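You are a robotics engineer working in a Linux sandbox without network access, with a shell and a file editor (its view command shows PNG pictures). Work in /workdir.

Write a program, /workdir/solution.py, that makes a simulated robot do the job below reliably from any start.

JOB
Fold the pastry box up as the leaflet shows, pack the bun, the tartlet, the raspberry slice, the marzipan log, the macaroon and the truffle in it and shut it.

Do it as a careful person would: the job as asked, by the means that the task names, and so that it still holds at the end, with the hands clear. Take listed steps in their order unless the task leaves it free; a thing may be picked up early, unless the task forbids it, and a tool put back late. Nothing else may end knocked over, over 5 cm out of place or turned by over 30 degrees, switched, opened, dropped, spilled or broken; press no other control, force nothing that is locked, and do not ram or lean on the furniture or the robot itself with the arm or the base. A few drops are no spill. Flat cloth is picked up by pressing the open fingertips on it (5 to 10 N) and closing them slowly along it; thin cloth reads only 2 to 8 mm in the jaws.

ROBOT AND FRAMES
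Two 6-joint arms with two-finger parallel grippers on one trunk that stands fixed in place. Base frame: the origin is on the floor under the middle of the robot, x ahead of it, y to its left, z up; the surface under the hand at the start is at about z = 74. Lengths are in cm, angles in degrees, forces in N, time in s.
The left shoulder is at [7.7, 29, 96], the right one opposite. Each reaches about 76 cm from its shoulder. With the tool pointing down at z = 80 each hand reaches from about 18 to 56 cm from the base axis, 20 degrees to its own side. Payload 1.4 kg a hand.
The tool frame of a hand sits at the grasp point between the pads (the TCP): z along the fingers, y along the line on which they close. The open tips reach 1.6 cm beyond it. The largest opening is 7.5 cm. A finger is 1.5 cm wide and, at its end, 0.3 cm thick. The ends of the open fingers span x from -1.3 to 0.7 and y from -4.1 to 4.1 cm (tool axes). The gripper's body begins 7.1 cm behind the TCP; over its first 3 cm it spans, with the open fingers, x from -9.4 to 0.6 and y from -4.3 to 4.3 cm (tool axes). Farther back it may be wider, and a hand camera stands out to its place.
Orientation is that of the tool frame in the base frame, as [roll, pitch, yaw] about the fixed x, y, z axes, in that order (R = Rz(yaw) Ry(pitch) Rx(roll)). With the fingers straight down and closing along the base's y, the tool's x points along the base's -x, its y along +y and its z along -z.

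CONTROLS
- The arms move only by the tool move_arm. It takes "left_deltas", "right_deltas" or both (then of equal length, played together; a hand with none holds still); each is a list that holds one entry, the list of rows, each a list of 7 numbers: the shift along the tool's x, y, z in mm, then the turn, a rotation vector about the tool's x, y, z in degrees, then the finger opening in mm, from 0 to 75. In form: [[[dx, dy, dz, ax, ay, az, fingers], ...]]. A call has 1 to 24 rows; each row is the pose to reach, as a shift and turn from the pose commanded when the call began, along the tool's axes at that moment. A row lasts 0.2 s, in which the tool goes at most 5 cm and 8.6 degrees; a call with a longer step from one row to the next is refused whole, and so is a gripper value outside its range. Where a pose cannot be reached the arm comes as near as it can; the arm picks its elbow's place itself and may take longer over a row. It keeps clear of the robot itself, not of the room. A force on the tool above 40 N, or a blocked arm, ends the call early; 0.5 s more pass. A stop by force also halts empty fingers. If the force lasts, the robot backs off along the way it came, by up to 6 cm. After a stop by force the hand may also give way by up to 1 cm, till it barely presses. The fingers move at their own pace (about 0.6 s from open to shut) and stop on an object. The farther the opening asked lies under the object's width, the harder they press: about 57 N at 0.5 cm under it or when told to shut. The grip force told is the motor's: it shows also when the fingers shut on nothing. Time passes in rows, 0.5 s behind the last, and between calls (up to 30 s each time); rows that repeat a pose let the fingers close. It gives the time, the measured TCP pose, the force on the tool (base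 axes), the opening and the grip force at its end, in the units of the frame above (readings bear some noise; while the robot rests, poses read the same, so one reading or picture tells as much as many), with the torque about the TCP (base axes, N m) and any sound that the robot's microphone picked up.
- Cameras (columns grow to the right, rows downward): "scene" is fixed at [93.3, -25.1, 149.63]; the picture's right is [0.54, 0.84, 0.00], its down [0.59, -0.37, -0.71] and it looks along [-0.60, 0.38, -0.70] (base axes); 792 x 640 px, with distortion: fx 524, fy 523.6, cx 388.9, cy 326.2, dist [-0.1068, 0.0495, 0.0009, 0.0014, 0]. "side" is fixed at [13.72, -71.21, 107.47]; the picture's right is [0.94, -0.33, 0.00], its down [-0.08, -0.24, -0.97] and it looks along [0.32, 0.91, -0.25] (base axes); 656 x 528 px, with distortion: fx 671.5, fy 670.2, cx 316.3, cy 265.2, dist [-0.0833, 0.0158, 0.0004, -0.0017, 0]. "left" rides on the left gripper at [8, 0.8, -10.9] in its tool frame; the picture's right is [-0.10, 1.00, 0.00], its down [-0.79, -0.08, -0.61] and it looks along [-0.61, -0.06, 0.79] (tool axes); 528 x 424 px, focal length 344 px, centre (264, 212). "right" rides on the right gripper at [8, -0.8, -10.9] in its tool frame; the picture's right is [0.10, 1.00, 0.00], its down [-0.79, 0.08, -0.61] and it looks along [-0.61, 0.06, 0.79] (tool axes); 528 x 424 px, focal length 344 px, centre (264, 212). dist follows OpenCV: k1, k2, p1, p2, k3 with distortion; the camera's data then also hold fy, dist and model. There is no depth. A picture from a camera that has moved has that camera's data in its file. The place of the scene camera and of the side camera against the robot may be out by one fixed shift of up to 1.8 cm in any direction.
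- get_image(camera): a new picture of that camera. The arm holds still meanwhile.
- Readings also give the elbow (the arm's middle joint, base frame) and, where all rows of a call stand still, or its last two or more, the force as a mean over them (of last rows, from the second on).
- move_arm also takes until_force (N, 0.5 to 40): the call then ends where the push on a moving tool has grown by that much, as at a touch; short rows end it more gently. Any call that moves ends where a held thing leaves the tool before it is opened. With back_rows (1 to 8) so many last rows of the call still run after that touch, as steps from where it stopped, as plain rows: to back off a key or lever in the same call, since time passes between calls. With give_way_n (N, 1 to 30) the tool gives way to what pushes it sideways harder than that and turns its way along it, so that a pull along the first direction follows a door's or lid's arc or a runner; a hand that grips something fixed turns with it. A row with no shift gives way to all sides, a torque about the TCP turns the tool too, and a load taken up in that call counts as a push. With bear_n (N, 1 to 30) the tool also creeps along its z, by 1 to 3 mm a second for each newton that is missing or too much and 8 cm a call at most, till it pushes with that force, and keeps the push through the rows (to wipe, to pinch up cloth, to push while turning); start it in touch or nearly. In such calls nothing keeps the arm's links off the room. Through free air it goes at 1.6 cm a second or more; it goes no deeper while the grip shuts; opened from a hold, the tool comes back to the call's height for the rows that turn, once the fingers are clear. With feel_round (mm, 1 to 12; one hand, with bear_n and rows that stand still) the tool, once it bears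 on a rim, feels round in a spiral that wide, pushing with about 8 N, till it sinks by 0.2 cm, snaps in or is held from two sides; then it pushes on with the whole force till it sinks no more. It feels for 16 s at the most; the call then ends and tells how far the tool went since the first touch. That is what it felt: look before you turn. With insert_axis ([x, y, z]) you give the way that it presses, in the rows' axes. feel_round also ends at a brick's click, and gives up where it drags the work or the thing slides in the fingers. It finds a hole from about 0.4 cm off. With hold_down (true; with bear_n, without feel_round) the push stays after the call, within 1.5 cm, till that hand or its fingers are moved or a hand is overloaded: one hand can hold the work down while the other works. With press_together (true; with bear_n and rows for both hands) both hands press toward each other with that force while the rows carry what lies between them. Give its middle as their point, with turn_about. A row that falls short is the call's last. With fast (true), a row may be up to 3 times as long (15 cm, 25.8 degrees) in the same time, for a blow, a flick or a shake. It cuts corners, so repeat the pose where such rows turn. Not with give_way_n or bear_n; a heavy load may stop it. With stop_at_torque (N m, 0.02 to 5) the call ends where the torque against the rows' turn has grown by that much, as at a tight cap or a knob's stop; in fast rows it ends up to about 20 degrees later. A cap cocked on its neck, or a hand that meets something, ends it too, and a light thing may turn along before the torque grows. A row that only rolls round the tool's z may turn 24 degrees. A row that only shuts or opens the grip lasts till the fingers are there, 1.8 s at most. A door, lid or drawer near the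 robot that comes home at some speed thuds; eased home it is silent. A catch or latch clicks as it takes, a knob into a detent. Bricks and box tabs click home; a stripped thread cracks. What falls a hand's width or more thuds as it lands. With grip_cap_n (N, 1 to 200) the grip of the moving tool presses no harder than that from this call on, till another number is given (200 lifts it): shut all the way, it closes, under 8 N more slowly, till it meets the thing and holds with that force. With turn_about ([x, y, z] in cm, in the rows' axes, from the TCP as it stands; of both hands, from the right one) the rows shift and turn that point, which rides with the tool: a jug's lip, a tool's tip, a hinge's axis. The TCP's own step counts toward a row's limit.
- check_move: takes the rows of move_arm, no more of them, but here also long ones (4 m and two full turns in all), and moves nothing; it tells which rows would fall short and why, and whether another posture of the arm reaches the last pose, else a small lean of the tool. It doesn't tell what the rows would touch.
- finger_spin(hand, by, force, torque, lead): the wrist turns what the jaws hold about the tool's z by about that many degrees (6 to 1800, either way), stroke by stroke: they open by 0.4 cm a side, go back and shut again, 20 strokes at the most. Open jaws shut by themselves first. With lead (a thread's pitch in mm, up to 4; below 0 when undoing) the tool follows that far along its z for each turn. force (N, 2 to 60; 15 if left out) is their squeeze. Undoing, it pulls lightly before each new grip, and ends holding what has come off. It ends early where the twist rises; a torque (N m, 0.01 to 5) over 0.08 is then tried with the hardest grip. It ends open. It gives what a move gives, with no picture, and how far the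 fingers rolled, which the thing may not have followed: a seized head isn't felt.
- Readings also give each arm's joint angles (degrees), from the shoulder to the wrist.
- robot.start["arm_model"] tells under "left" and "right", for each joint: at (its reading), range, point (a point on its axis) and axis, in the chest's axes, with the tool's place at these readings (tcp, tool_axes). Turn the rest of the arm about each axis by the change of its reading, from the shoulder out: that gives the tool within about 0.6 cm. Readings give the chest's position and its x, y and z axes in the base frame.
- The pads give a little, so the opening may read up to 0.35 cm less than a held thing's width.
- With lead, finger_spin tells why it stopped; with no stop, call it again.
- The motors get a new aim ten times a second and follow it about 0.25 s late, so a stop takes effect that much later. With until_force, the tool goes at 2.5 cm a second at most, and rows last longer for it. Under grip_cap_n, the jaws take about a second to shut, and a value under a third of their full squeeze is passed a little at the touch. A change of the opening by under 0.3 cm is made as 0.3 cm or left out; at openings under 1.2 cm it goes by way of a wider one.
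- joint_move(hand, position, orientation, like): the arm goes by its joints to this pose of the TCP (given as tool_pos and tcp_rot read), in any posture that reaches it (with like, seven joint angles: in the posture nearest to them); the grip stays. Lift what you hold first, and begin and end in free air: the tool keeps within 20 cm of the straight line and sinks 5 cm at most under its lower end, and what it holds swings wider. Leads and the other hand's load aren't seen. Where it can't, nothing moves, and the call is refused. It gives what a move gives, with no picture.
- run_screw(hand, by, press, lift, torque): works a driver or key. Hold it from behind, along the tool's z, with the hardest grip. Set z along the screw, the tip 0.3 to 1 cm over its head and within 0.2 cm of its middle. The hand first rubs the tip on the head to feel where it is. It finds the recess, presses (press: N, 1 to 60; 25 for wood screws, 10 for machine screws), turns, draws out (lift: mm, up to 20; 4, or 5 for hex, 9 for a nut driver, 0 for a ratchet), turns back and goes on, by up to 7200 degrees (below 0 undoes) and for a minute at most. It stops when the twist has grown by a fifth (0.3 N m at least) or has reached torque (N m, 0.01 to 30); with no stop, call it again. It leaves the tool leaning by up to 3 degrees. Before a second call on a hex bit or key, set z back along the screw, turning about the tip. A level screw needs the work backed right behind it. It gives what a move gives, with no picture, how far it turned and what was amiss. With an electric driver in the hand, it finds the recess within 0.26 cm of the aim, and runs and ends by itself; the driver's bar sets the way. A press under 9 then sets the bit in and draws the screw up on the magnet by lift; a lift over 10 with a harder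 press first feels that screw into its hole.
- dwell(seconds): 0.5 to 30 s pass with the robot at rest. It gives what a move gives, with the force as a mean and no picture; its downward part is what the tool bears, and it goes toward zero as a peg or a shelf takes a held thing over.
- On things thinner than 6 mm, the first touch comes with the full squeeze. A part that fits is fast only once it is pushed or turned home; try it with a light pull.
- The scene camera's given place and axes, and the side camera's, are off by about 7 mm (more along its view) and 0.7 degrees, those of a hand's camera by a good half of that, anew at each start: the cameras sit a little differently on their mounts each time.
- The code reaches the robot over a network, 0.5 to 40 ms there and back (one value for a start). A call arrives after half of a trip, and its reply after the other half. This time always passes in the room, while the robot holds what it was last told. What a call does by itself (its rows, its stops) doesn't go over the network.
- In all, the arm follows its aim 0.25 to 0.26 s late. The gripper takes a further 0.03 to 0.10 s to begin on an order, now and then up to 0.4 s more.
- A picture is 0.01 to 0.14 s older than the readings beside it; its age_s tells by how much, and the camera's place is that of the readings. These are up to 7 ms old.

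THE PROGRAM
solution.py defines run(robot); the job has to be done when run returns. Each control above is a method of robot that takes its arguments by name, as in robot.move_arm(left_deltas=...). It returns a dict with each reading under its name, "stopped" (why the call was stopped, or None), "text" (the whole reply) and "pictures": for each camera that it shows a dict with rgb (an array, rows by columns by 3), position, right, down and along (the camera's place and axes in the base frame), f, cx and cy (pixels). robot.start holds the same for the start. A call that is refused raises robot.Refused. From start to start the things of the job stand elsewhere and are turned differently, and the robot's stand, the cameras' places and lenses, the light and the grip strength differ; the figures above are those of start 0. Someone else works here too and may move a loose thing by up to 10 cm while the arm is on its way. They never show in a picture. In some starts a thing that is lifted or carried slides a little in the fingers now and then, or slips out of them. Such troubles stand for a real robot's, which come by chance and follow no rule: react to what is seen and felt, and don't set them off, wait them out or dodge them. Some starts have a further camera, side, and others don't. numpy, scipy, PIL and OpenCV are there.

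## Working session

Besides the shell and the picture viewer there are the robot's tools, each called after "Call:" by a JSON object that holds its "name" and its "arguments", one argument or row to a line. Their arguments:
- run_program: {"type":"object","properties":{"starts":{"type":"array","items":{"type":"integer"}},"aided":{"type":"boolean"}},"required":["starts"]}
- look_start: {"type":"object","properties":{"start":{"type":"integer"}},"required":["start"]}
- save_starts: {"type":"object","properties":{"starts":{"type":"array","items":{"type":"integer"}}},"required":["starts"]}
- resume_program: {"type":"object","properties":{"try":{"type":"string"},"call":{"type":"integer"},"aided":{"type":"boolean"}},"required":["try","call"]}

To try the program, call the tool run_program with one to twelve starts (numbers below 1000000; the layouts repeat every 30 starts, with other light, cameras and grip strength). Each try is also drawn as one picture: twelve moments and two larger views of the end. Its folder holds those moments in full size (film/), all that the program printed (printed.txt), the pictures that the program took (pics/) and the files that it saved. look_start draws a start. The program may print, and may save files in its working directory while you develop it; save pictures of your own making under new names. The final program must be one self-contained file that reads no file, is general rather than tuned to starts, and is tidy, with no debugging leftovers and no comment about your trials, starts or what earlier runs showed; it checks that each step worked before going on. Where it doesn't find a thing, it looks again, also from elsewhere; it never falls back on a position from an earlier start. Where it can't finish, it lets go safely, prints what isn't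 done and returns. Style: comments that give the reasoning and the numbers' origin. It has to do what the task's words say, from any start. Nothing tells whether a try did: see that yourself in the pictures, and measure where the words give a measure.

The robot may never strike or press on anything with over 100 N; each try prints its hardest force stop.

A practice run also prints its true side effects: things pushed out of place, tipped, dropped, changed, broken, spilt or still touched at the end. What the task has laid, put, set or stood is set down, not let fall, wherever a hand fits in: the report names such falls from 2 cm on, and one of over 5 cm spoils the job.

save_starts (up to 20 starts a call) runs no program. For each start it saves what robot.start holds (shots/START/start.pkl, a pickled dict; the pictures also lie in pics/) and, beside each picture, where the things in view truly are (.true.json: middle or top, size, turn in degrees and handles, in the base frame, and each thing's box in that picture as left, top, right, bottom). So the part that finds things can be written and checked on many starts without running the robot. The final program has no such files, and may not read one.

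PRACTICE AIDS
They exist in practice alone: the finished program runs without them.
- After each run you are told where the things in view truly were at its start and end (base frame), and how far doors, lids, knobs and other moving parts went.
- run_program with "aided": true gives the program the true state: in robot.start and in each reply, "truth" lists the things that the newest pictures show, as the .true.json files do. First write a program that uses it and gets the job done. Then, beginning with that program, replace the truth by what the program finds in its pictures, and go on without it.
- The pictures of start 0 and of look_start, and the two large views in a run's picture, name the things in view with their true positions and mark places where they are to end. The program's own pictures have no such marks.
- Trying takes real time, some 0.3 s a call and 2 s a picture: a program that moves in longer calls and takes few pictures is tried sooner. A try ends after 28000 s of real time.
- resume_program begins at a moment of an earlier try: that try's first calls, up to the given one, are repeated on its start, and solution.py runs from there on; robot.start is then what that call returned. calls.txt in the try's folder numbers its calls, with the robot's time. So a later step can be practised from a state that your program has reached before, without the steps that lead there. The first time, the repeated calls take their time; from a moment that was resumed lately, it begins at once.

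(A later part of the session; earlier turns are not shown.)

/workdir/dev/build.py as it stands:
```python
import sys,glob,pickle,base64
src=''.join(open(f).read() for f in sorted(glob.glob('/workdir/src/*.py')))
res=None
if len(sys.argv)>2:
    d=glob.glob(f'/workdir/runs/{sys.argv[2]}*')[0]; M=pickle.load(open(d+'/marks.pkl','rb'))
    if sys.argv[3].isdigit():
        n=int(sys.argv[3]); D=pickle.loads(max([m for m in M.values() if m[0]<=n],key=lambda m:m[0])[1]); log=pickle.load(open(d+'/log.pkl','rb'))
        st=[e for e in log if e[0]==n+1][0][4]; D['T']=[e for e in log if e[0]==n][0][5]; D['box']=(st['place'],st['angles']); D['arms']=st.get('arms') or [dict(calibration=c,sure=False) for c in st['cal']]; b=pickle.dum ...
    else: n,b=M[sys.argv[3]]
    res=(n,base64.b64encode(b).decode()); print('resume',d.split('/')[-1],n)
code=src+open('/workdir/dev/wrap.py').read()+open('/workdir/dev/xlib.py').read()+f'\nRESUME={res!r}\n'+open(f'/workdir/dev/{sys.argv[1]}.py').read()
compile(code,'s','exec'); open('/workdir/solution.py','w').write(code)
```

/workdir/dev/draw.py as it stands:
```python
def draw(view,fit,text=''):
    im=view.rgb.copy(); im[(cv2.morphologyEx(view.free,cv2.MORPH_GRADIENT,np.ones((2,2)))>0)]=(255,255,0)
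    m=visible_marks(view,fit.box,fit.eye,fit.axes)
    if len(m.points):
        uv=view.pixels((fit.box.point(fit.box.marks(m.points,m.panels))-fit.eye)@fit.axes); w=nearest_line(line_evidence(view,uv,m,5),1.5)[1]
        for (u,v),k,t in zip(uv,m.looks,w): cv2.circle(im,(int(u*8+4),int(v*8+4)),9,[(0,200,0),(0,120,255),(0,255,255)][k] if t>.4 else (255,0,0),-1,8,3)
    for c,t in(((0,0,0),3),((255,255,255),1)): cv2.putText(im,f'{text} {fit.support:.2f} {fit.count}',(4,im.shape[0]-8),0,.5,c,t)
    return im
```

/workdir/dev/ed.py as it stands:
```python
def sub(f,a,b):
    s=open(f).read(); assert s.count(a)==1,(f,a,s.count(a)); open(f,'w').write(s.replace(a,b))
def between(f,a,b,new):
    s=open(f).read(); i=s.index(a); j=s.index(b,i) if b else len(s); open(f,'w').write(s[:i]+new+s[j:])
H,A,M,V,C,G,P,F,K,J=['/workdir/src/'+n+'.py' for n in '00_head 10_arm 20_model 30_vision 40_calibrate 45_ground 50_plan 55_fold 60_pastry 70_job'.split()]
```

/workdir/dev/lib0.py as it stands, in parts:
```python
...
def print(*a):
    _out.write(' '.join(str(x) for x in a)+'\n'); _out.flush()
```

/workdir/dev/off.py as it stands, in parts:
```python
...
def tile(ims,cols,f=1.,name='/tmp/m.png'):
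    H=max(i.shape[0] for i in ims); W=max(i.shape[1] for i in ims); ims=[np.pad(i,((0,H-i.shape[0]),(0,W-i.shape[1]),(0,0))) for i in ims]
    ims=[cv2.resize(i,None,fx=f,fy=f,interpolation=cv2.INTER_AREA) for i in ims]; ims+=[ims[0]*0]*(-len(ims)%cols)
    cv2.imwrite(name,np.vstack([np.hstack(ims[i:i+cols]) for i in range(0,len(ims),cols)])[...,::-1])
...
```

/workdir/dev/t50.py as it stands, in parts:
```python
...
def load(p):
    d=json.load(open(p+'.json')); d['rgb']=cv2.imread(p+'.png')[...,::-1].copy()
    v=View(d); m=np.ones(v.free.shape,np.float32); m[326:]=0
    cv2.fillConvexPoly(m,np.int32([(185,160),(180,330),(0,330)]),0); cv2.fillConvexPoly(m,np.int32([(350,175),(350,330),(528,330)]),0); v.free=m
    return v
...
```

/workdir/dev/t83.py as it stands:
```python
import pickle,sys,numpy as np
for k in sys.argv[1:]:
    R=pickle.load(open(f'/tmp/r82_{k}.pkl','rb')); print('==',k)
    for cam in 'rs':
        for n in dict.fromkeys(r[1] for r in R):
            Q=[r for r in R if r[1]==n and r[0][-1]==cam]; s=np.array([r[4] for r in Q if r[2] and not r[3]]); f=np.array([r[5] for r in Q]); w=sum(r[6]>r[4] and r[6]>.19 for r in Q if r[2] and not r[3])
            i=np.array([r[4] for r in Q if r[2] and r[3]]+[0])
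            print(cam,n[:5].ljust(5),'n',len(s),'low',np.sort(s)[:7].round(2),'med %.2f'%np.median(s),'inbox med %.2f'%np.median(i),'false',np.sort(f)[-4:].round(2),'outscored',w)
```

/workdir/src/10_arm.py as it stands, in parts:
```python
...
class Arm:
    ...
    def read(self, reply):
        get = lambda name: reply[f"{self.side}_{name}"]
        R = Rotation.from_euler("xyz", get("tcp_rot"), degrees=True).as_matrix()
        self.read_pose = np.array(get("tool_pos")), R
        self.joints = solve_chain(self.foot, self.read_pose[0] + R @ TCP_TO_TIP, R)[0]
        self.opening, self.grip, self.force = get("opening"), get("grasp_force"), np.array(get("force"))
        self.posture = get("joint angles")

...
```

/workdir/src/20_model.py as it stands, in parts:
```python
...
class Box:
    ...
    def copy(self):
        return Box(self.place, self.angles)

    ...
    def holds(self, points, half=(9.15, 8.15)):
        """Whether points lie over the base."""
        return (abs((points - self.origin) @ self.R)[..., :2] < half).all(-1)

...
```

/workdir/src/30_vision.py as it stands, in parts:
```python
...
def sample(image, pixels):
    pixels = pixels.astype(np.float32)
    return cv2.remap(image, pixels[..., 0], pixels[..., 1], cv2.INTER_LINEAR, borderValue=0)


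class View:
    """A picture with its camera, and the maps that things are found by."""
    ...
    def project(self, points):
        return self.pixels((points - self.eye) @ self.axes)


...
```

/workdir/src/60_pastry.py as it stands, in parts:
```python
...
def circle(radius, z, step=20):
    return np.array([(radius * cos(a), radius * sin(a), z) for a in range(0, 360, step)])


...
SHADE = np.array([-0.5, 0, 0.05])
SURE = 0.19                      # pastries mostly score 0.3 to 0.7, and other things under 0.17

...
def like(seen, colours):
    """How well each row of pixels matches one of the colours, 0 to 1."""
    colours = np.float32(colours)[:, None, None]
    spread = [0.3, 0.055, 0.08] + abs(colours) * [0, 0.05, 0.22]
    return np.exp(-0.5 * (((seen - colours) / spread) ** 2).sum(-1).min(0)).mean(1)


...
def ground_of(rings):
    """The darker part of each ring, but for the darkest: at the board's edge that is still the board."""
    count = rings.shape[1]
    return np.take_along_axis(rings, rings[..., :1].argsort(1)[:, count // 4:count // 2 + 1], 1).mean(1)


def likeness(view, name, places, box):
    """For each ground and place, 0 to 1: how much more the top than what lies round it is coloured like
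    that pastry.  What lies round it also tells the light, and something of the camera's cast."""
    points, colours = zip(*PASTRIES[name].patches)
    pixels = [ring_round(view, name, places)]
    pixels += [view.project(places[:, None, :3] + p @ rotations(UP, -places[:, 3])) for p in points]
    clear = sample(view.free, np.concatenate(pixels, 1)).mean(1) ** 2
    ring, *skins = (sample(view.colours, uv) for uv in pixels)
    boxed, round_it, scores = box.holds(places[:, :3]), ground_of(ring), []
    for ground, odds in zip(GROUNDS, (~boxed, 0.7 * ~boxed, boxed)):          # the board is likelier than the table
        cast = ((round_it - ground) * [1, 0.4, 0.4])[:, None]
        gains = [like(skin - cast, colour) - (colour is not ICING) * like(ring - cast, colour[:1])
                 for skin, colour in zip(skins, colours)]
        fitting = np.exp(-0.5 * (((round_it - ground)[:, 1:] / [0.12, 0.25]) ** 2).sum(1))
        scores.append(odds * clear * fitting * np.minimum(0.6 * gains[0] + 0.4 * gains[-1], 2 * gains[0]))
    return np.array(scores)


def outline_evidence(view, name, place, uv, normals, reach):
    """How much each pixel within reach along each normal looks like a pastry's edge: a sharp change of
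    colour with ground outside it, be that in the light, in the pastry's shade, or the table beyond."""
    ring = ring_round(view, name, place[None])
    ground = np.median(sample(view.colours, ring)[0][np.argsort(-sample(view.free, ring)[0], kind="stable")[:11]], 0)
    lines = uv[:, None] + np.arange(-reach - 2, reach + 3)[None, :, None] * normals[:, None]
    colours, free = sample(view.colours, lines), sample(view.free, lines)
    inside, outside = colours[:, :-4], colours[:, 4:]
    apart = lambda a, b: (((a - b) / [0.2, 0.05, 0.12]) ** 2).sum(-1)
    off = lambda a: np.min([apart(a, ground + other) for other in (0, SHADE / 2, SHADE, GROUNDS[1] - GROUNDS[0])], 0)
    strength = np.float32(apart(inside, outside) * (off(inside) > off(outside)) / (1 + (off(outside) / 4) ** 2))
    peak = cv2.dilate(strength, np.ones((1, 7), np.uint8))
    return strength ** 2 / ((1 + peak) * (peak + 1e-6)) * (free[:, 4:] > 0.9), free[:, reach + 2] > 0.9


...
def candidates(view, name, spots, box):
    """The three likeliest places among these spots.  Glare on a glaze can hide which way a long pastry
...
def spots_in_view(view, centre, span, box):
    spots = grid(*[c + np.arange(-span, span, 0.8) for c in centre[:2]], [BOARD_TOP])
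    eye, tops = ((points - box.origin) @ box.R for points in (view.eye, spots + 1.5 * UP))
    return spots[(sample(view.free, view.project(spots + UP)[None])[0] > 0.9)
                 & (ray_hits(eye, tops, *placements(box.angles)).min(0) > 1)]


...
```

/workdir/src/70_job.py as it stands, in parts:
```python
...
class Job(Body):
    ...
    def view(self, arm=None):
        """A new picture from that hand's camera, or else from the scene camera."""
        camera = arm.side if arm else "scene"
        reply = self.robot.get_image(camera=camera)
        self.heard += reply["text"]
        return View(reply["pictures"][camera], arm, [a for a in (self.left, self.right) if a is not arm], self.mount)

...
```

```bash
cd /workdir && (OMP_NUM_THREADS=1 python dev/t82.py "(1,1.2,1.45)" c > /tmp/a.log 2>&1 &) ; time OMP_NUM_THREADS=1 python dev/t82.py "(1,1.35)" d; sleep 45; cat /tmp/a.log; python dev/t83.py d c | grep -v "^s [btr][uaa]"; python - <<'EOF'
import pickle
R=pickle.load(open('/tmp/r82_d.pkl','rb'))
print([(r[0][9:],r[1][:4],round(r[4],2)) for r in R if r[2] and not r[3] and r[4]<.33])
print([(r[0][9:],r[1][:4],round(r[5],2),round(r[4],2)) for r in R if r[5]>.18])
EOF
```

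```text
done 1584
done 1584
== d
r bun   n 56 low [0.24 0.34 0.43 0.46 0.46 0.48 0.48] med 0.64 inbox med 0.69 false [0.1 0.1 0.1 0.1] outscored 0
r tartl n 40 low [0.28 0.3  0.35 0.4  0.43 0.45 0.48] med 0.69 inbox med 0.64 false [0.04 0.04 0.05 0.11] outscored 0
r raspb n 44 low [0.56 0.57 0.62 0.63 0.64 0.65 0.66] med 0.75 inbox med 0.59 false [0.06 0.07 0.11 0.11] outscored 0
r marzi n 49 low [0.25 0.27 0.31 0.35 0.36 0.36 0.38] med 0.51 inbox med 0.40 false [0 0 0 0] outscored 0
r macar n 53 low [0.34 0.37 0.39 0.4  0.42 0.42 0.44] med 0.56 inbox med 0.48 false [0.16 0.18 0.18 0.23] outscored 0
r truff n 51 low [0.29 0.32 0.34 0.35 0.36 0.36 0.4 ] med 0.58 inbox med 0.00 false [0.16 0.16 0.22 0.24] outscored 0
s marzi n 13 low [0.22 0.27 0.29 0.3  0.3  0.32 0.36] med 0.36 inbox med 0.00 false [0 0 0 0] outscored 0
s macar n 13 low [0.28 0.31 0.39 0.39 0.41 0.43 0.5 ] med 0.50 inbox med 0.00 false [0.15 0.16 0.18 0.18] outscored 0
s truff n 13 low [0.52 0.59 0.6  0.62 0.69 0.71 0.72] med 0.72 inbox med 0.00 false [0.13 0.15 0.19 0.19] outscored 0
== c
r bun   n 56 low [0.24 0.34 0.47 0.48 0.48 0.51 0.52] med 0.68 inbox med 0.72 false [0.1 0.1 0.1 0.1] outscored 0
r tartl n 40 low [0.27 0.35 0.36 0.4  0.43 0.45 0.48] med 0.72 inbox med 0.68 false [0.04 0.05 0.05 0.11] outscored 0
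r raspb n 44 low [0.62 0.65 0.65 0.66 0.67 0.67 0.69] med 0.81 inbox med 0.69 false [0.11 0.11 0.14 0.19] outscored 0
r marzi n 49 low [0.29 0.32 0.33 0.35 0.4  0.43 0.44] med 0.56 inbox med 0.43 false [0 0 0 0] outscored 0
r macar n 53 low [0.37 0.37 0.39 0.42 0.42 0.43 0.44] med 0.59 inbox med 0.51 false [0.17 0.17 0.18 0.22] outscored 0
r truff n 51 low [0.31 0.32 0.35 0.36 0.37 0.37 0.4 ] med 0.61 inbox med 0.00 false [0.16 0.16 0.22 0.24] outscored 0
s marzi n 13 low [0.22 0.3  0.3  0.31 0.31 0.32 0.36] med 0.36 inbox med 0.00 false [0 0 0 0] outscored 0
s macar n 13 low [0.28 0.31 0.39 0.39 0.43 0.45 0.5 ] med 0.50 inbox med 0.00 false [0.16 0.16 0.18 0.19] outscored 0
s truff n 13 low [0.52 0.6  0.63 0.67 0.69 0.72 0.72] med 0.72 inbox med 0.00 false [0.13 0.15 0.18 0.21] outscored 0
[('2014:745r', 'bun', np.float64(0.24)), ('2017:615s', 'maca', np.float64(0.31)), ('2023:783s', 'marz', np.float64(0.27)), ('2023:783s', 'maca', np.float64(0.28)), ('2012:688r', 'tart', np.float64(0.28)), ('2014:764r', 'tart', np.float64(0.3)), ('2026:696s', 'marz', np.float64(0.32)), ('2028:698s', 'marz', np.float64(0.29)), ('2032:681s', 'marz', np.float64(0.22)), ('2032:684r', 'marz', np.float64(0.25)), ('2032:698r', 'marz', np.float64(0.27)), ('3019:705r', 'marz', np.float64(0.31)), ('3019:705r', 'truf', np.float64(0.29)), ('3027:749s', 'marz', np.float64(0.3)), ('4038:732s', 'marz', np.float64(0.3)), ('4039:902r', 'truf', np.float64(0.32))]
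[('2023:783s', 'truf', np.float64(0.19), np.float64(0.52)), ('2025:661s', 'truf', np.float64(0.19), 0), ('2026:750r', 'maca', np.float64(0.23), 0), ('2030:845r', 'maca', np.float64(0.18), 0), ('2032:786r', 'truf', np.float64(0.22), 0), ('2036:684s', 'maca', np.float64(0.18), 0), ('4034:686r', 'truf', np.float64(0.24), 0)]
real	2m19.472s
user	2m16.417s
sys	0m1.027s
```

```bash
cd /workdir && cat > /tmp/e3.py <<'EOF'
exec(open('/workdir/dev/ed.py').read())
between(K,'    ring, *skins = (sample(view.colours, uv) for uv in pixels)','def outline_evidence(','''    seen, boxed, scores = [sample(view.colours, uv) for uv in pixels], box.holds(places[:, :3]), []
    for ground, odds in zip(GROUNDS, (~boxed, 0.7 * ~boxed, boxed)):          # the board is likelier than the table
        for contrast in CONTRASTS:
            ring, *skins = (values / contrast for values in seen)
            off = ground_of(ring) - ground
            cast = (off * [1, 0.4, 0.4])[:, None]
            gains = [like(skin - cast, colour) - (colour is not ICING) * like(ring - cast, colour[:1])
                     for skin, colour in zip(skins, colours)]
            fitting = np.exp(-0.5 * ((off[:, 1:] / [0.12, 0.25]) ** 2).sum(1))
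            scores.append(odds * clear * fitting * np.minimum(0.6 * gains[0] + 0.4 * gains[-1], 2 * gains[0]))
    return np.reshape(scores, (len(GROUNDS), len(CONTRASTS), -1)).max(1)


''')
sub(K,'''SURE = 0.19                      # pastries mostly score 0.3 to 0.7, and other things under 0.17''','''CONTRASTS = 1, 1.2, 1.45         # the cameras stretch all these logarithms, each by its own factor
SURE = 0.21                      # pastries mostly score 0.35 to 0.8, and other things under 0.2''')
EOF
python /tmp/e3.py; cat > dev/t84.py <<'EOF'
exec(open('/workdir/dev/off.py').read())
ims=[]
for key,name in (('2026_750','macaroon'),('2030_845','macaroon'),('2032_786','truffle'),('4034_686','truffle'),('2014_745','bun'),('2012_688','tartlet')):
    tag,pic,eye,axes,free,place,angles,P=pickle.load(open(glob.glob(f'/tmp/pq/*{key}.pkl')[0],'rb'))
    v=View(pic,None,[]); v.eye,v.axes=eye,axes; v.free=np.float32(np.unpackbits(free)[:v.free.size].reshape(v.free.shape)); box=Box(place,angles)
    c=eye+axes[:,2]*(BOARD_TOP-eye[2])/axes[2,2]; t=time.time(); s,_,p=max(candidates(v,name,spots_in_view(v,c,20,box),box),key=lambda o:o[0]); print(tag,name,round(s,2),p,box.holds(p[:3]),time.time()-t)
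    im=pic['rgb'].copy(); cv2.circle(im,tuple(v.project(p[None,:3]+UP)[0].astype(int)),30,(255,0,0),2); ims.append(im)
tile(ims,3,.7)
EOF
python dev/t84.py
```

```text
099_start2026:750r macaroon 0.22 [59.01 43.34 74.    0.  ] False 0.05493736267089844
099_start2030:845r macaroon 0.17 [ 60.39 -48.72  74.8    0.  ] False 0.05603170394897461
099_start2032:786r truffle 0.22 [40.25 21.64 74.3   0.  ] True 0.05258321762084961
116_start4034:686r truffle 0.24 [35.07 -6.33 74.8   0.  ] False 0.04320883750915527
096_start2014:745r bun 0.24 [59.8   2.12 74.8   0.  ] False 0.08754539489746094
099_start2012:688r tartlet 0.27 [ 47.68 -27.45  74.8    0.  ] False 0.04266238212585449
```

View /tmp/m.png

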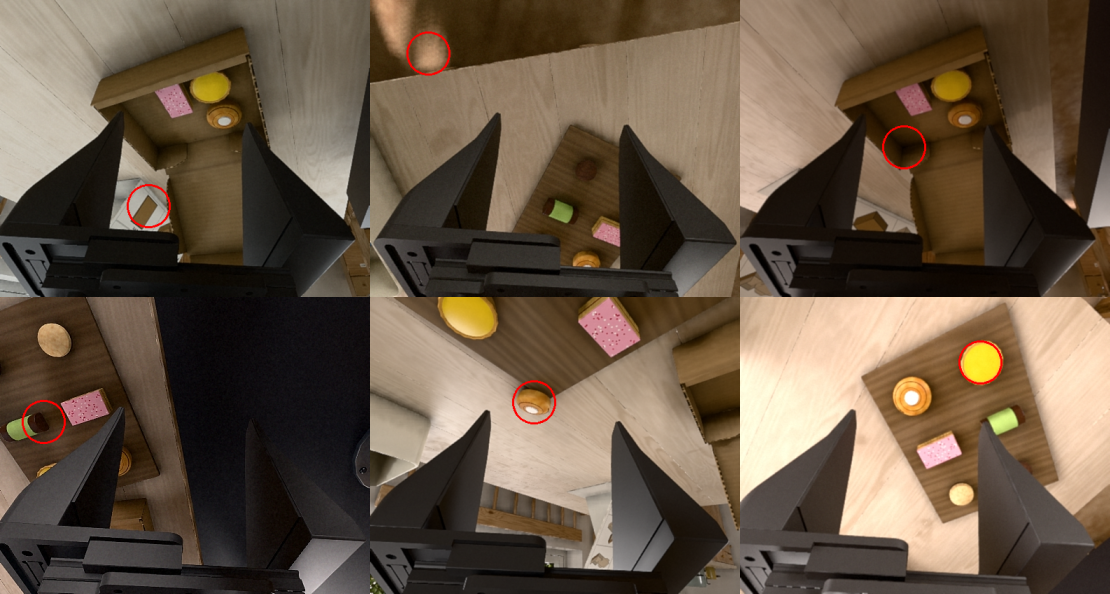

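```bash
cd /workdir && python dev/wrapl.py; python dev/dups.py; cat dev/x3.py; python dev/build.py x3; cat src/*.py > /tmp/sol_v4.py; df -h /workdir | tail -1
```

```text
dups []
unused ['HOOKS', 'half_planes', 'run']
def main(job): stages(job,'bearings','shut')
/dev/vda        252G   23G   59G  28% /
```

Call:
{"name": "run_program", "arguments": {
  "starts": [4034,4036,4037,4022,4027,6001,6003,6005,6008,6011,6020,6029],
  "aided": true
}}

```text
start 4034: the program ran to its end; ended at 2024 s after 852 calls; force stops 0; side effects: none; picture: runs/127_start4034/film.png
truly, at the start (base frame, cm): pastry box middle [41.2, 24.8, 74.1], turned -86.0 degrees; bun middle [27.3, 1.1, 75.8], turned 9.0 degrees; pastry box inside top [41.3, 24.8, 74.3], turned -86.0 degrees; tartlet middle [36.8, 2.5, 75.6], turned 9.0 degrees; raspberry slice middle [28.6, -7.3, 75.7], turned 9.0 degrees; marzipan log middle [38.1, -5.9, 75.9], turned 9.0 degrees; macaroon middle [29.8, -15.7, 75.9], turned 9.0 degrees; truffle middle [39.3, -14.3, 75.9], turned 9.0 degrees; pastry board middle [33.3, -6.6, 74.4], turned 9.0 degrees; pastry box right front ear middle [31.3, 12.5, 74.1], turned to -0.0 degrees (shut 90.0, open 0.0); pastry box wall top middle [27.9, 23.8, 74.1], turned to -0.0 degrees (shut 90.0, open 0.0); pastry box front wall middle [30.6, 24.0, 74.1], turned to -0.0 degrees (shut 90.0, open 0.0); pastry box inner wall middle [25.2, 23.6, 74.1], turned to 0.0 degrees (shut 90.0, open 0.0); pastry box right side middle [42.0, 13.3, 74.1], turned to 0.0 degrees (shut 90.0, open 0.0); pastry box left front ear middle [29.6, 35.6, 74.1], turned to -0.0 degrees (shut 90.0, open 0.0); pastry box right back ear middle [52.5, 14.1, 74.1], turned to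 0.0 degrees (shut 90.0, open 0.0)
truly, at the end (base frame, cm): pastry box middle [33.4, 16.7, 74.1], turned -1.0 degrees; bun middle [29.6, 19.7, 75.3], turned 37.0 degrees; pastry box inside top [33.5, 16.9, 74.3], turned -1.0 degrees; tartlet middle [29.4, 13.5, 75.1], turned 45.0 degrees; raspberry slice middle [34.5, 13.7, 75.2], turned 86.0 degrees; marzipan log middle [34.4, 20.1, 75.4], turned 87.0 degrees; macaroon middle [38.6, 18.7, 75.4], turned 42.0 degrees; truffle middle [38.7, 13.1, 75.4], turned 76.0 degrees; pastry box left back ear middle [27.1, 24.6, 76.6], turned to 89.5 degrees (shut 90.0, open 0.0); pastry box back wall middle [33.6, 25.0, 76.6], turned to 87.4 degrees (shut 90.0, open 0.0); pastry box lid middle [33.5, 17.4, 78.9], turned to 92.8 degrees (shut 90.0, open 0.0); pastry box left lid wing middle [24.7, 17.2, 77.1], turned to 89.3 degrees (shut 90.0, open 0.0); pastry box left side middle [24.3, 16.8, 76.6], turned to 89.5 degrees (shut 90.0, open 0.0); pastry box right back ear middle [40.0, 24.4, 76.6], turned to 89.4 degrees (shut 90.0, open 0.0); pastry box right lid wing middle [42.1, 17.0, 77.1], turned to 92.7 degrees (shut 90.0, open 0.0); pastry box wall top middle [33.3, 8.8, 79.0], turned to 81.2 degrees (shut 90.0, open 0.0)
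truly, parts that move: pastry box right front ear turns from 90 (shut) to 0 (open) degrees: -0 at the start, -6.7 to 149.2 on the way, 89.6 at the end; pastry box wall top turns from 90 (shut) to 0 (open) degrees: -0 at the start, -0.2 to 108.1 on the way, 81.2 at the end; pastry box front wall turns from 90 (shut) to 0 (open) degrees: -0 at the start, -1.2 to 90.8 on the way, 89.5 at the end; pastry box inner wall turns from 90 (shut) to 0 (open) degrees: 0 at the start, -3.5 to 108.9 on the way, 97.9 at the end; pastry box right side turns from 90 (shut) to 0 (open) degrees: 0 at the start, 0 to 139.2 on the way, 89.5 at the end; pastry box left front ear turns from 90 (shut) to 0 (open) degrees: -0 at the start, -1.6 to 148.6 on the way, 89.6 at the end; pastry box right back ear turns from 90 (shut) to 0 (open) degrees: 0 at the start, -6.8 to 152.1 on the way, 89.4 at the end; pastry box back wall turns from 90 (shut) to 0 (open) degrees: -0 at the start, -0.6 to 90.6 on the way, 87.4 at the end

start 4036: the program ran to its end; ended at 2000 s after 839 calls; force stops 1, the hardest at 40 N; side effects: none; picture: runs/127_start4036/film.png
truly, at the start (base frame, cm): pastry box middle [35.6, 22.9, 74.1], turned 8.0 degrees; bun middle [30.2, -14.2, 75.8], turned 59.0 degrees; pastry box inside top [35.5, 23.1, 74.3], turned 8.0 degrees; tartlet middle [35.1, -6.0, 75.6], turned 59.0 degrees; raspberry slice middle [37.5, -18.6, 75.7], turned 59.0 degrees; marzipan log middle [42.4, -10.3, 75.9], turned 59.0 degrees; macaroon middle [44.8, -22.9, 75.9], turned 59.0 degrees; truffle middle [49.7, -14.7, 75.9], turned 59.0 degrees; pastry box left front ear middle [25.6, 10.6, 74.1], turned to -0.0 degrees (shut 90.0, open 0.0); pastry box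 wall top middle [37.4, 9.7, 74.1], turned to -0.0 degrees (shut 90.0, open 0.0); pastry box inner wall middle [37.8, 7.0, 74.1], turned to -0.0 degrees (shut 90.0, open 0.0); pastry box front wall middle [37.1, 12.4, 74.1], turned to -0.0 degrees (shut 90.0, open 0.0); pastry box left side middle [24.1, 21.3, 74.1], turned to 0.0 degrees (shut 90.0, open 0.0); pastry board middle [40.0, -14.5, 74.4], turned 59.0 degrees; pastry box right front ear middle [48.5, 13.9, 74.1], turned to -0.0 degrees (shut 90.0, open 0.0); pastry box left back ear middle [22.7, 31.7, 74.1], turned to 0.0 degrees (shut 90.0, open 0.0)
truly, at the end (base frame, cm): pastry box middle [35.2, 17.4, 74.1], turned 2.0 degrees; bun middle [31.2, 20.1, 75.3], turned 110.0 degrees; pastry box inside top [35.2, 17.6, 74.3], turned 2.0 degrees; tartlet middle [31.3, 13.8, 75.1], turned 111.0 degrees; raspberry slice middle [36.4, 14.3, 75.2], turned 89.0 degrees; marzipan log middle [36.0, 21.0, 75.4], turned 82.0 degrees; macaroon middle [40.2, 19.2, 75.4], turned 134.0 degrees; truffle middle [40.6, 13.9, 75.4], turned 127.0 degrees; pastry box back wall middle [34.9, 25.7, 76.6], turned to 87.4 degrees (shut 90.0, open 0.0); pastry box left back ear middle [28.5, 25.0, 76.6], turned to 89.4 degrees (shut 90.0, open 0.0); pastry box right back ear middle [41.4, 25.5, 76.6], turned to 89.6 degrees (shut 90.0, open 0.0); pastry box lid middle [35.2, 18.1, 78.9], turned to 92.9 degrees (shut 90.0, open 0.0); pastry box left lid wing middle [26.6, 17.5, 77.1], turned to 93.0 degrees (shut 90.0, open 0.0); pastry box right lid wing middle [43.9, 18.1, 77.1], turned to 89.3 degrees (shut 90.0, open 0.0); pastry box left side middle [26.1, 17.1, 76.6], turned to 89.5 degrees (shut 90.0, open 0.0); pastry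 box right side middle [44.4, 17.7, 76.6], turned to 89.5 degrees (shut 90.0, open 0.0)
truly, parts that move: pastry box left front ear turns from 90 (shut) to 0 (open) degrees: -0 at the start, -2.5 to 148.6 on the way, 89.6 at the end; pastry box wall top turns from 90 (shut) to 0 (open) degrees: -0 at the start, -0.2 to 107.7 on the way, 81.1 at the end; pastry box inner wall turns from 90 (shut) to 0 (open) degrees: -0 at the start, -3 to 108.5 on the way, 98 at the end; pastry box front wall turns from 90 (shut) to 0 (open) degrees: -0 at the start, -2 to 90.8 on the way, 89.5 at the end; pastry box left side turns from 90 (shut) to 0 (open) degrees: 0 at the start, 0 to 136.3 on the way, 89.5 at the end; pastry box right front ear turns from 90 (shut) to 0 (open) degrees: -0 at the start, -9.7 to 149.4 on the way, 89.6 at the end; pastry box left back ear turns from 90 (shut) to 0 (open) degrees: 0 at the start, -2.6 to 151.6 on the way, 89.4 at the end; pastry box back wall turns from 90 (shut) to 0 (open) degrees: -0 at the start, -0.6 to 90.5 on the way, 87.4 at the end

start 4037: the program ran to its end; ended at 2122 s after 897 calls; force stops 0; side effects: none; picture: runs/127_start4037/film.png
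truly, at the start (base frame, cm): pastry box middle [40.8, 26.6, 74.1], turned -99.0 degrees; bun middle [41.1, -20.9, 75.8], turned 162.0 degrees; pastry box inside top [41.0, 26.6, 74.3], turned -99.0 degrees; tartlet middle [32.0, -17.9, 75.6], turned 162.0 degrees; raspberry slice middle [43.7, -12.8, 75.7], turned 162.0 degrees; marzipan log middle [34.6, -9.8, 75.9], turned 162.0 degrees; macaroon middle [46.4, -4.8, 75.9], turned 162.0 degrees; truffle middle [37.3, -1.7, 75.9], turned 162.0 degrees; pastry board middle [39.2, -11.3, 74.4], turned 162.0 degrees; pastry box right front ear middle [28.5, 16.8, 74.1], turned to -0.0 degrees (shut 90.0, open 0.0); pastry box right side middle [39.1, 15.2, 74.1], turned to 0.0 degrees (shut 90.0, open 0.0); pastry box front wall middle [30.4, 28.2, 74.1], turned to -0.0 degrees (shut 90.0, open 0.0); pastry box wall top middle [27.6, 28.6, 74.1], turned to -0.0 degrees (shut 90.0, open 0.0); pastry box inner wall middle [25.0, 29.0, 74.1], turned to 0.0 degrees (shut 90.0, open 0.0); pastry box right back ear middle [49.5, 13.7, 74.1], turned to 0.0 degrees (shut 90.0, open 0.0); pastry box left front ear middle [31.9, 39.7, 74.1], turned to -0.0 degrees (shut 90.0, open 0.0)
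truly, at the end (base frame, cm): pastry box middle [34.6, 17.1, 74.1], turned 2.0 degrees; bun middle [30.7, 20.1, 75.3], turned -127.0 degrees; pastry box inside top [34.6, 17.3, 74.3], turned 2.0 degrees; tartlet middle [31.0, 13.9, 75.1], turned -137.0 degrees; raspberry slice middle [36.0, 13.8, 75.2], turned -91.0 degrees; marzipan log middle [35.7, 20.3, 75.4], turned -98.0 degrees; macaroon middle [39.7, 19.5, 75.4], turned -140.0 degrees; truffle middle [40.1, 13.9, 75.4], turned -150.0 degrees; pastry box left lid wing middle [25.8, 17.2, 77.1], turned to 88.3 degrees (shut 90.0, open 0.0); pastry box left side middle [25.5, 16.8, 76.6], turned to 89.8 degrees (shut 90.0, open 0.0); pastry box left back ear middle [27.9, 24.7, 76.6], turned to 89.4 degrees (shut 90.0, open 0.0); pastry box lid middle [34.6, 17.8, 79.0], turned to 92.5 degrees (shut 90.0, open 0.0); pastry box back wall middle [34.3, 25.4, 76.6], turned to 87.4 degrees (shut 90.0, open 0.0); pastry box left front ear middle [28.7, 9.0, 76.6], turned to 89.6 degrees (shut 90.0, open 0.0); pastry box wall top middle [34.9, 9.3, 79.0], turned to 81.3 degrees (shut 90.0, open 0.0); pastry box lid flap middle [34.9, 10.1, 77.0], turned to 87.1 degrees (shut 90.0, open 0.0)
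truly, parts that move: pastry box right front ear turns from 90 (shut) to 0 (open) degrees: -0 at the start, -7.2 to 149.5 on the way, 89.6 at the end; pastry box right side turns from 90 (shut) to 0 (open) degrees: 0 at the start, 0 to 139.6 on the way, 89.5 at the end; pastry box front wall turns from 90 (shut) to 0 (open) degrees: -0 at the start, -0.8 to 90.8 on the way, 89.5 at the end; pastry box wall top turns from 90 (shut) to 0 (open) degrees: -0 at the start, -0.2 to 106.6 on the way, 81.3 at the end; pastry box inner wall turns from 90 (shut) to 0 (open) degrees: 0 at the start, -3.4 to 108 on the way, 97.8 at the end; pastry box right back ear turns from 90 (shut) to 0 (open) degrees: 0 at the start, -7.5 to 152.9 on the way, 89.4 at the end; pastry box left front ear turns from 90 (shut) to 0 (open) degrees: -0 at the start, -1.3 to 148.4 on the way, 89.6 at the end; pastry box back wall turns from 90 (shut) to 0 (open) degrees: -0 at the start, -0.9 to 90.5 on the way, 87.4 at the end

start 4022: the program ran to its end; ended at 2065 s after 873 calls; force stops 1, the hardest at 40 N; side effects: none; picture: runs/127_start4022/film.png
truly, at the start (base frame, cm): pastry box middle [42.6, 13.8, 74.1], turned -84.0 degrees; bun middle [51.2, -19.1, 75.8], turned -117.0 degrees; pastry box inside top [42.8, 13.8, 74.3], turned -84.0 degrees; tartlet middle [46.8, -27.6, 75.6], turned -117.0 degrees; raspberry slice middle [43.6, -15.2, 75.7], turned -117.0 degrees; marzipan log middle [39.2, -23.7, 75.9], turned -117.0 degrees; macaroon middle [36.0, -11.3, 75.9], turned -117.0 degrees; truffle middle [31.7, -19.8, 75.9], turned -117.0 degrees; pastry box right front ear middle [33.2, 1.1, 74.1], turned to -0.0 degrees (shut 90.0, open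 0.0); pastry box inner wall middle [26.7, 12.0, 74.1], turned to 0.0 degrees (shut 90.0, open 0.0); pastry box wall top middle [29.4, 12.3, 74.1], turned to -0.0 degrees (shut 90.0, open 0.0); pastry box front wall middle [32.1, 12.6, 74.1], turned to -0.0 degrees (shut 90.0, open 0.0); pastry box right side middle [43.9, 2.3, 74.1], turned to 0.0 degrees (shut 90.0, open 0.0); pastry box left front ear middle [30.6, 24.1, 74.1], turned to -0.0 degrees (shut 90.0, open 0.0); pastry box left side middle [41.3, 25.3, 74.1], turned to 0.0 degrees (shut 90.0, open 0.0); pastry box right back ear middle [54.4, 3.5, 74.1], turned to 0.0 degrees (shut 90.0, open 0.0)
truly, at the end (base frame, cm): pastry box middle [35.4, 16.4, 74.1], turned 0.0 degrees; bun middle [31.3, 19.5, 75.3], turned -38.0 degrees; pastry box inside top [35.4, 16.5, 74.3], turned 0.0 degrees; tartlet middle [31.2, 12.7, 75.1], turned -2.0 degrees; raspberry slice middle [36.3, 13.3, 75.2], turned -93.0 degrees; marzipan log middle [36.1, 20.2, 75.4], turned -100.0 degrees; macaroon middle [40.3, 18.2, 75.4], turned -63.0 degrees; truffle middle [40.7, 13.8, 75.4], turned -69.0 degrees; pastry box back wall middle [35.4, 24.6, 76.6], turned to 87.4 degrees (shut 90.0, open 0.0); pastry box left back ear middle [28.9, 24.3, 76.6], turned to 89.4 degrees (shut 90.0, open 0.0); pastry box right back ear middle [41.9, 24.2, 76.6], turned to 89.4 degrees (shut 90.0, open 0.0); pastry box lid middle [35.4, 17.1, 78.9], turned to 93.1 degrees (shut 90.0, open 0.0); pastry box left lid wing middle [26.7, 16.8, 77.0], turned to 92.2 degrees (shut 90.0, open 0.0); pastry box right lid wing middle [44.0, 16.7, 77.0], turned to 91.9 degrees (shut 90.0, open 0.0); pastry box left side middle [26.2, 16.4, 76.6],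 turned to 89.9 degrees (shut 90.0, open 0.0); pastry box right side middle [44.5, 16.3, 76.6], turned to 89.5 degrees (shut 90.0, open 0.0)
truly, parts that move: pastry box right front ear turns from 90 (shut) to 0 (open) degrees: -0 at the start, -6.8 to 149.2 on the way, 89.6 at the end; pastry box inner wall turns from 90 (shut) to 0 (open) degrees: 0 at the start, -2.6 to 108 on the way, 97.9 at the end; pastry box wall top turns from 90 (shut) to 0 (open) degrees: -0 at the start, -0.2 to 107.3 on the way, 81.2 at the end; pastry box front wall turns from 90 (shut) to 0 (open) degrees: -0 at the start, -2.8 to 90.8 on the way, 89.5 at the end; pastry box right side turns from 90 (shut) to 0 (open) degrees: 0 at the start, 0 to 139.4 on the way, 89.5 at the end; pastry box left front ear turns from 90 (shut) to 0 (open) degrees: -0 at the start, -2.7 to 148.8 on the way, 89.6 at the end; pastry box left side turns from 90 (shut) to 0 (open) degrees: 0 at the start, 0 to 136.4 on the way, 89.9 at the end; pastry box right back ear turns from 90 (shut) to 0 (open) degrees: 0 at the start, -7 to 152.6 on the way, 89.4 at the end

start 4027: the program ran to its end; ended at 1915 s after 813 calls; force stops 0; side effects: none; picture: runs/127_start4027/film.png
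truly, at the start (base frame, cm): pastry box middle [34.0, 19.3, 74.1], turned 24.0 degrees; bun middle [58.5, -15.4, 75.8], turned -63.0 degrees; pastry box inside top [33.9, 19.5, 74.3], turned 24.0 degrees; tartlet middle [62.8, -23.9, 75.6], turned -63.0 degrees; raspberry slice middle [50.9, -19.2, 75.7], turned -63.0 degrees; marzipan log middle [55.3, -27.8, 75.9], turned -63.0 degrees; macaroon middle [43.3, -23.1, 75.9], turned -63.0 degrees; truffle middle [47.7, -31.7, 75.9], turned -63.0 degrees; pastry box left front ear middle [27.8, 4.8, 74.1], turned to -0.0 degrees (shut 90.0, open 0.0); pastry box left side middle [23.4, 14.6, 74.1], turned to 0.0 degrees (shut 90.0, open 0.0); pastry box front wall middle [38.3, 9.7, 74.1], turned to -0.0 degrees (shut 90.0, open 0.0); pastry box wall top middle [39.4, 7.2, 74.1], turned to -0.0 degrees (shut 90.0, open 0.0); pastry box inner wall middle [40.5, 4.7, 74.1], turned to -0.0 degrees (shut 90.0, open 0.0); pastry box left back ear middle [19.2, 24.3, 74.1], turned to 0.0 degrees (shut 90.0, open 0.0); pastry board middle [53.1, -23.5, 74.4], turned -63.0 degrees; pastry box back wall middle [29.7, 29.0, 74.1], turned to -0.0 degrees (shut 90.0, open 0.0)
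truly, at the end (base frame, cm): pastry box middle [35.5, 17.2, 74.1], turned 0.0 degrees; bun middle [31.5, 20.2, 75.3], turned 6.0 degrees; pastry box inside top [35.5, 17.4, 74.3], turned 0.0 degrees; tartlet middle [31.2, 14.2, 75.1], turned 16.0 degrees; raspberry slice middle [36.6, 14.0, 75.2], turned 88.0 degrees; marzipan log middle [36.3, 20.4, 75.4], turned 78.0 degrees; macaroon middle [40.6, 19.1, 75.4], turned 13.0 degrees; truffle middle [40.9, 13.9, 75.4], turned 23.0 degrees; pastry box back wall middle [35.5, 25.5, 76.6], turned to 87.3 degrees (shut 90.0, open 0.0); pastry box left back ear middle [29.1, 25.1, 76.6], turned to 89.4 degrees (shut 90.0, open 0.0); pastry box right back ear middle [42.0, 25.0, 76.6], turned to 89.4 degrees (shut 90.0, open 0.0); pastry box lid middle [35.5, 17.9, 79.0], turned to 92.2 degrees (shut 90.0, open 0.0); pastry box left lid wing middle [26.8, 17.6, 77.2], turned to 90.3 degrees (shut 90.0, open 0.0); pastry box right lid wing middle [44.2, 17.6, 77.2], turned to 90.8 degrees (shut 90.0, open 0.0); pastry box left side middle [26.3, 17.3, 76.6], turned to 89.5 degrees (shut 90.0, open 0.0); pastry box right side middle [44.7, 17.2, 76.6], turned to 89.5 degrees (shut 90.0, open 0.0)
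truly, parts that move: pastry box left front ear turns from 90 (shut) to 0 (open) degrees: -0 at the start, -6.7 to 148.6 on the way, 89.6 at the end; pastry box left side turns from 90 (shut) to 0 (open) degrees: 0 at the start, 0 to 139.2 on the way, 89.5 at the end; pastry box front wall turns from 90 (shut) to 0 (open) degrees: -0 at the start, -2.1 to 90.8 on the way, 89.5 at the end; pastry box wall top turns from 90 (shut) to 0 (open) degrees: -0 at the start, -0.2 to 107.2 on the way, 81.3 at the end; pastry box inner wall turns from 90 (shut) to 0 (open) degrees: -0 at the start, -3.8 to 108.3 on the way, 97.8 at the end; pastry box left back ear turns from 90 (shut) to 0 (open) degrees: 0 at the start, -6.8 to 151.7 on the way, 89.4 at the end; pastry box back wall turns from 90 (shut) to 0 (open) degrees: -0 at the start, -0.8 to 90.5 on the way, 87.3 at the end; pastry box right front ear turns from 90 (shut) to 0 (open) degrees: -0 at the start, -6.7 to 149.6 on the way, 89.6 at the end

start 6001: the program ran to its end; ended at 1217 s after 493 calls; force stops 1, the hardest at 40 N; side effects: none; picture: runs/127_start6001/film.png
truly, at the start (base frame, cm): pastry box middle [43.3, 36.1, 74.1], turned -12.0 degrees; bun middle [59.8, -12.9, 75.8], turned -172.0 degrees; pastry box inside top [43.3, 36.3, 74.3], turned -12.0 degrees; tartlet middle [50.3, -14.3, 75.6], turned -172.0 degrees; raspberry slice middle [58.5, -4.5, 75.7], turned -172.0 degrees; marzipan log middle [49.1, -5.9, 75.9], turned -172.0 degrees; macaroon middle [57.3, 3.9, 75.9], turned -172.0 degrees; truffle middle [47.8, 2.5, 75.9], turned -172.0 degrees; pastry box inner wall middle [40.0, 20.5, 74.1], turned to -0.0 degrees (shut 90.0, open 0.0); pastry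 box wall top middle [40.5, 23.1, 74.1], turned to -0.0 degrees (shut 90.0, open 0.0); pastry box left front ear middle [29.8, 28.0, 74.1], turned to -0.0 degrees (shut 90.0, open 0.0); pastry box front wall middle [41.1, 25.8, 74.1], turned to -0.0 degrees (shut 90.0, open 0.0); pastry box left side middle [32.0, 38.5, 74.1], turned to 0.0 degrees (shut 90.0, open 0.0); pastry box right front ear middle [52.4, 23.2, 74.1], turned to -0.0 degrees (shut 90.0, open 0.0); pastry box right side middle [54.6, 33.7, 74.1], turned to 0.0 degrees (shut 90.0, open 0.0); pastry box left back ear middle [34.2, 48.8, 74.1], turned to 0.0 degrees (shut 90.0, open 0.0)
truly, at the end (base frame, cm): pastry box middle [37.6, 21.9, 74.2], turned -1.0 degrees; bun middle [59.8, -13.0, 75.8], turned -171.0 degrees; pastry box inside top [37.7, 22.1, 74.3], turned -1.0 degrees; tartlet middle [50.3, -14.4, 75.6], turned -171.0 degrees; raspberry slice middle [58.6, -4.6, 75.7], turned -171.0 degrees; marzipan log middle [49.1, -6.0, 75.9], turned -171.0 degrees; macaroon middle [57.3, 3.8, 75.9], turned -171.0 degrees; truffle middle [47.8, 2.4, 75.9], turned -171.0 degrees; pastry box left front ear middle [30.9, 14.1, 77.0], turned to 87.7 degrees (shut 90.0, open 0.0); pastry box inner wall middle [37.3, 6.2, 75.5], turned to 0.9 degrees (shut 90.0, open 0.0); pastry box wall top middle [37.4, 8.6, 74.5], turned to 19.2 degrees (shut 90.0, open 0.0); pastry box front wall middle [37.4, 11.4, 74.2], turned to 2.1 degrees (shut 90.0, open 0.0); pastry box left side middle [28.1, 22.1, 76.5], turned to 81.5 degrees (shut 90.0, open 0.0); pastry box right front ear middle [44.1, 13.9, 76.9], turned to 88.2 degrees (shut 90.0, open 0.0); pastry box left back ear middle [31.0, 29.9, 76.9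], turned to 89.4 degrees (shut 90.0, open 0.0); pastry box right side middle [47.1, 21.7, 76.5], turned to 82.4 degrees (shut 90.0, open 0.0)
truly, parts that move: pastry box inner wall turns from 90 (shut) to 0 (open) degrees: -0 at the start, -0.1 to 9.9 on the way, 0.9 at the end; pastry box wall top turns from 90 (shut) to 0 (open) degrees: -0 at the start, -0.2 to 39.5 on the way, 19.2 at the end; pastry box left front ear turns from 90 (shut) to 0 (open) degrees: -0 at the start, -4.2 to 148.4 on the way, 87.7 at the end; pastry box front wall turns from 90 (shut) to 0 (open) degrees: -0 at the start, -1.7 to 2.1 on the way, 2.1 at the end; pastry box left side turns from 90 (shut) to 0 (open) degrees: 0 at the start, 0 to 137.5 on the way, 81.5 at the end; pastry box right front ear turns from 90 (shut) to 0 (open) degrees: -0 at the start, -10.1 to 149.3 on the way, 88.2 at the end; pastry box right side turns from 90 (shut) to 0 (open) degrees: 0 at the start, 0 to 139.4 on the way, 82.4 at the end; pastry box left back ear turns from 90 (shut) to 0 (open) degrees: 0 at the start, -4.3 to 151.1 on the way, 89.4 at the end

start 6003: the program ran to its end; ended at 2075 s after 876 calls; force stops 0; side effects: none; picture: runs/127_start6003/film.png
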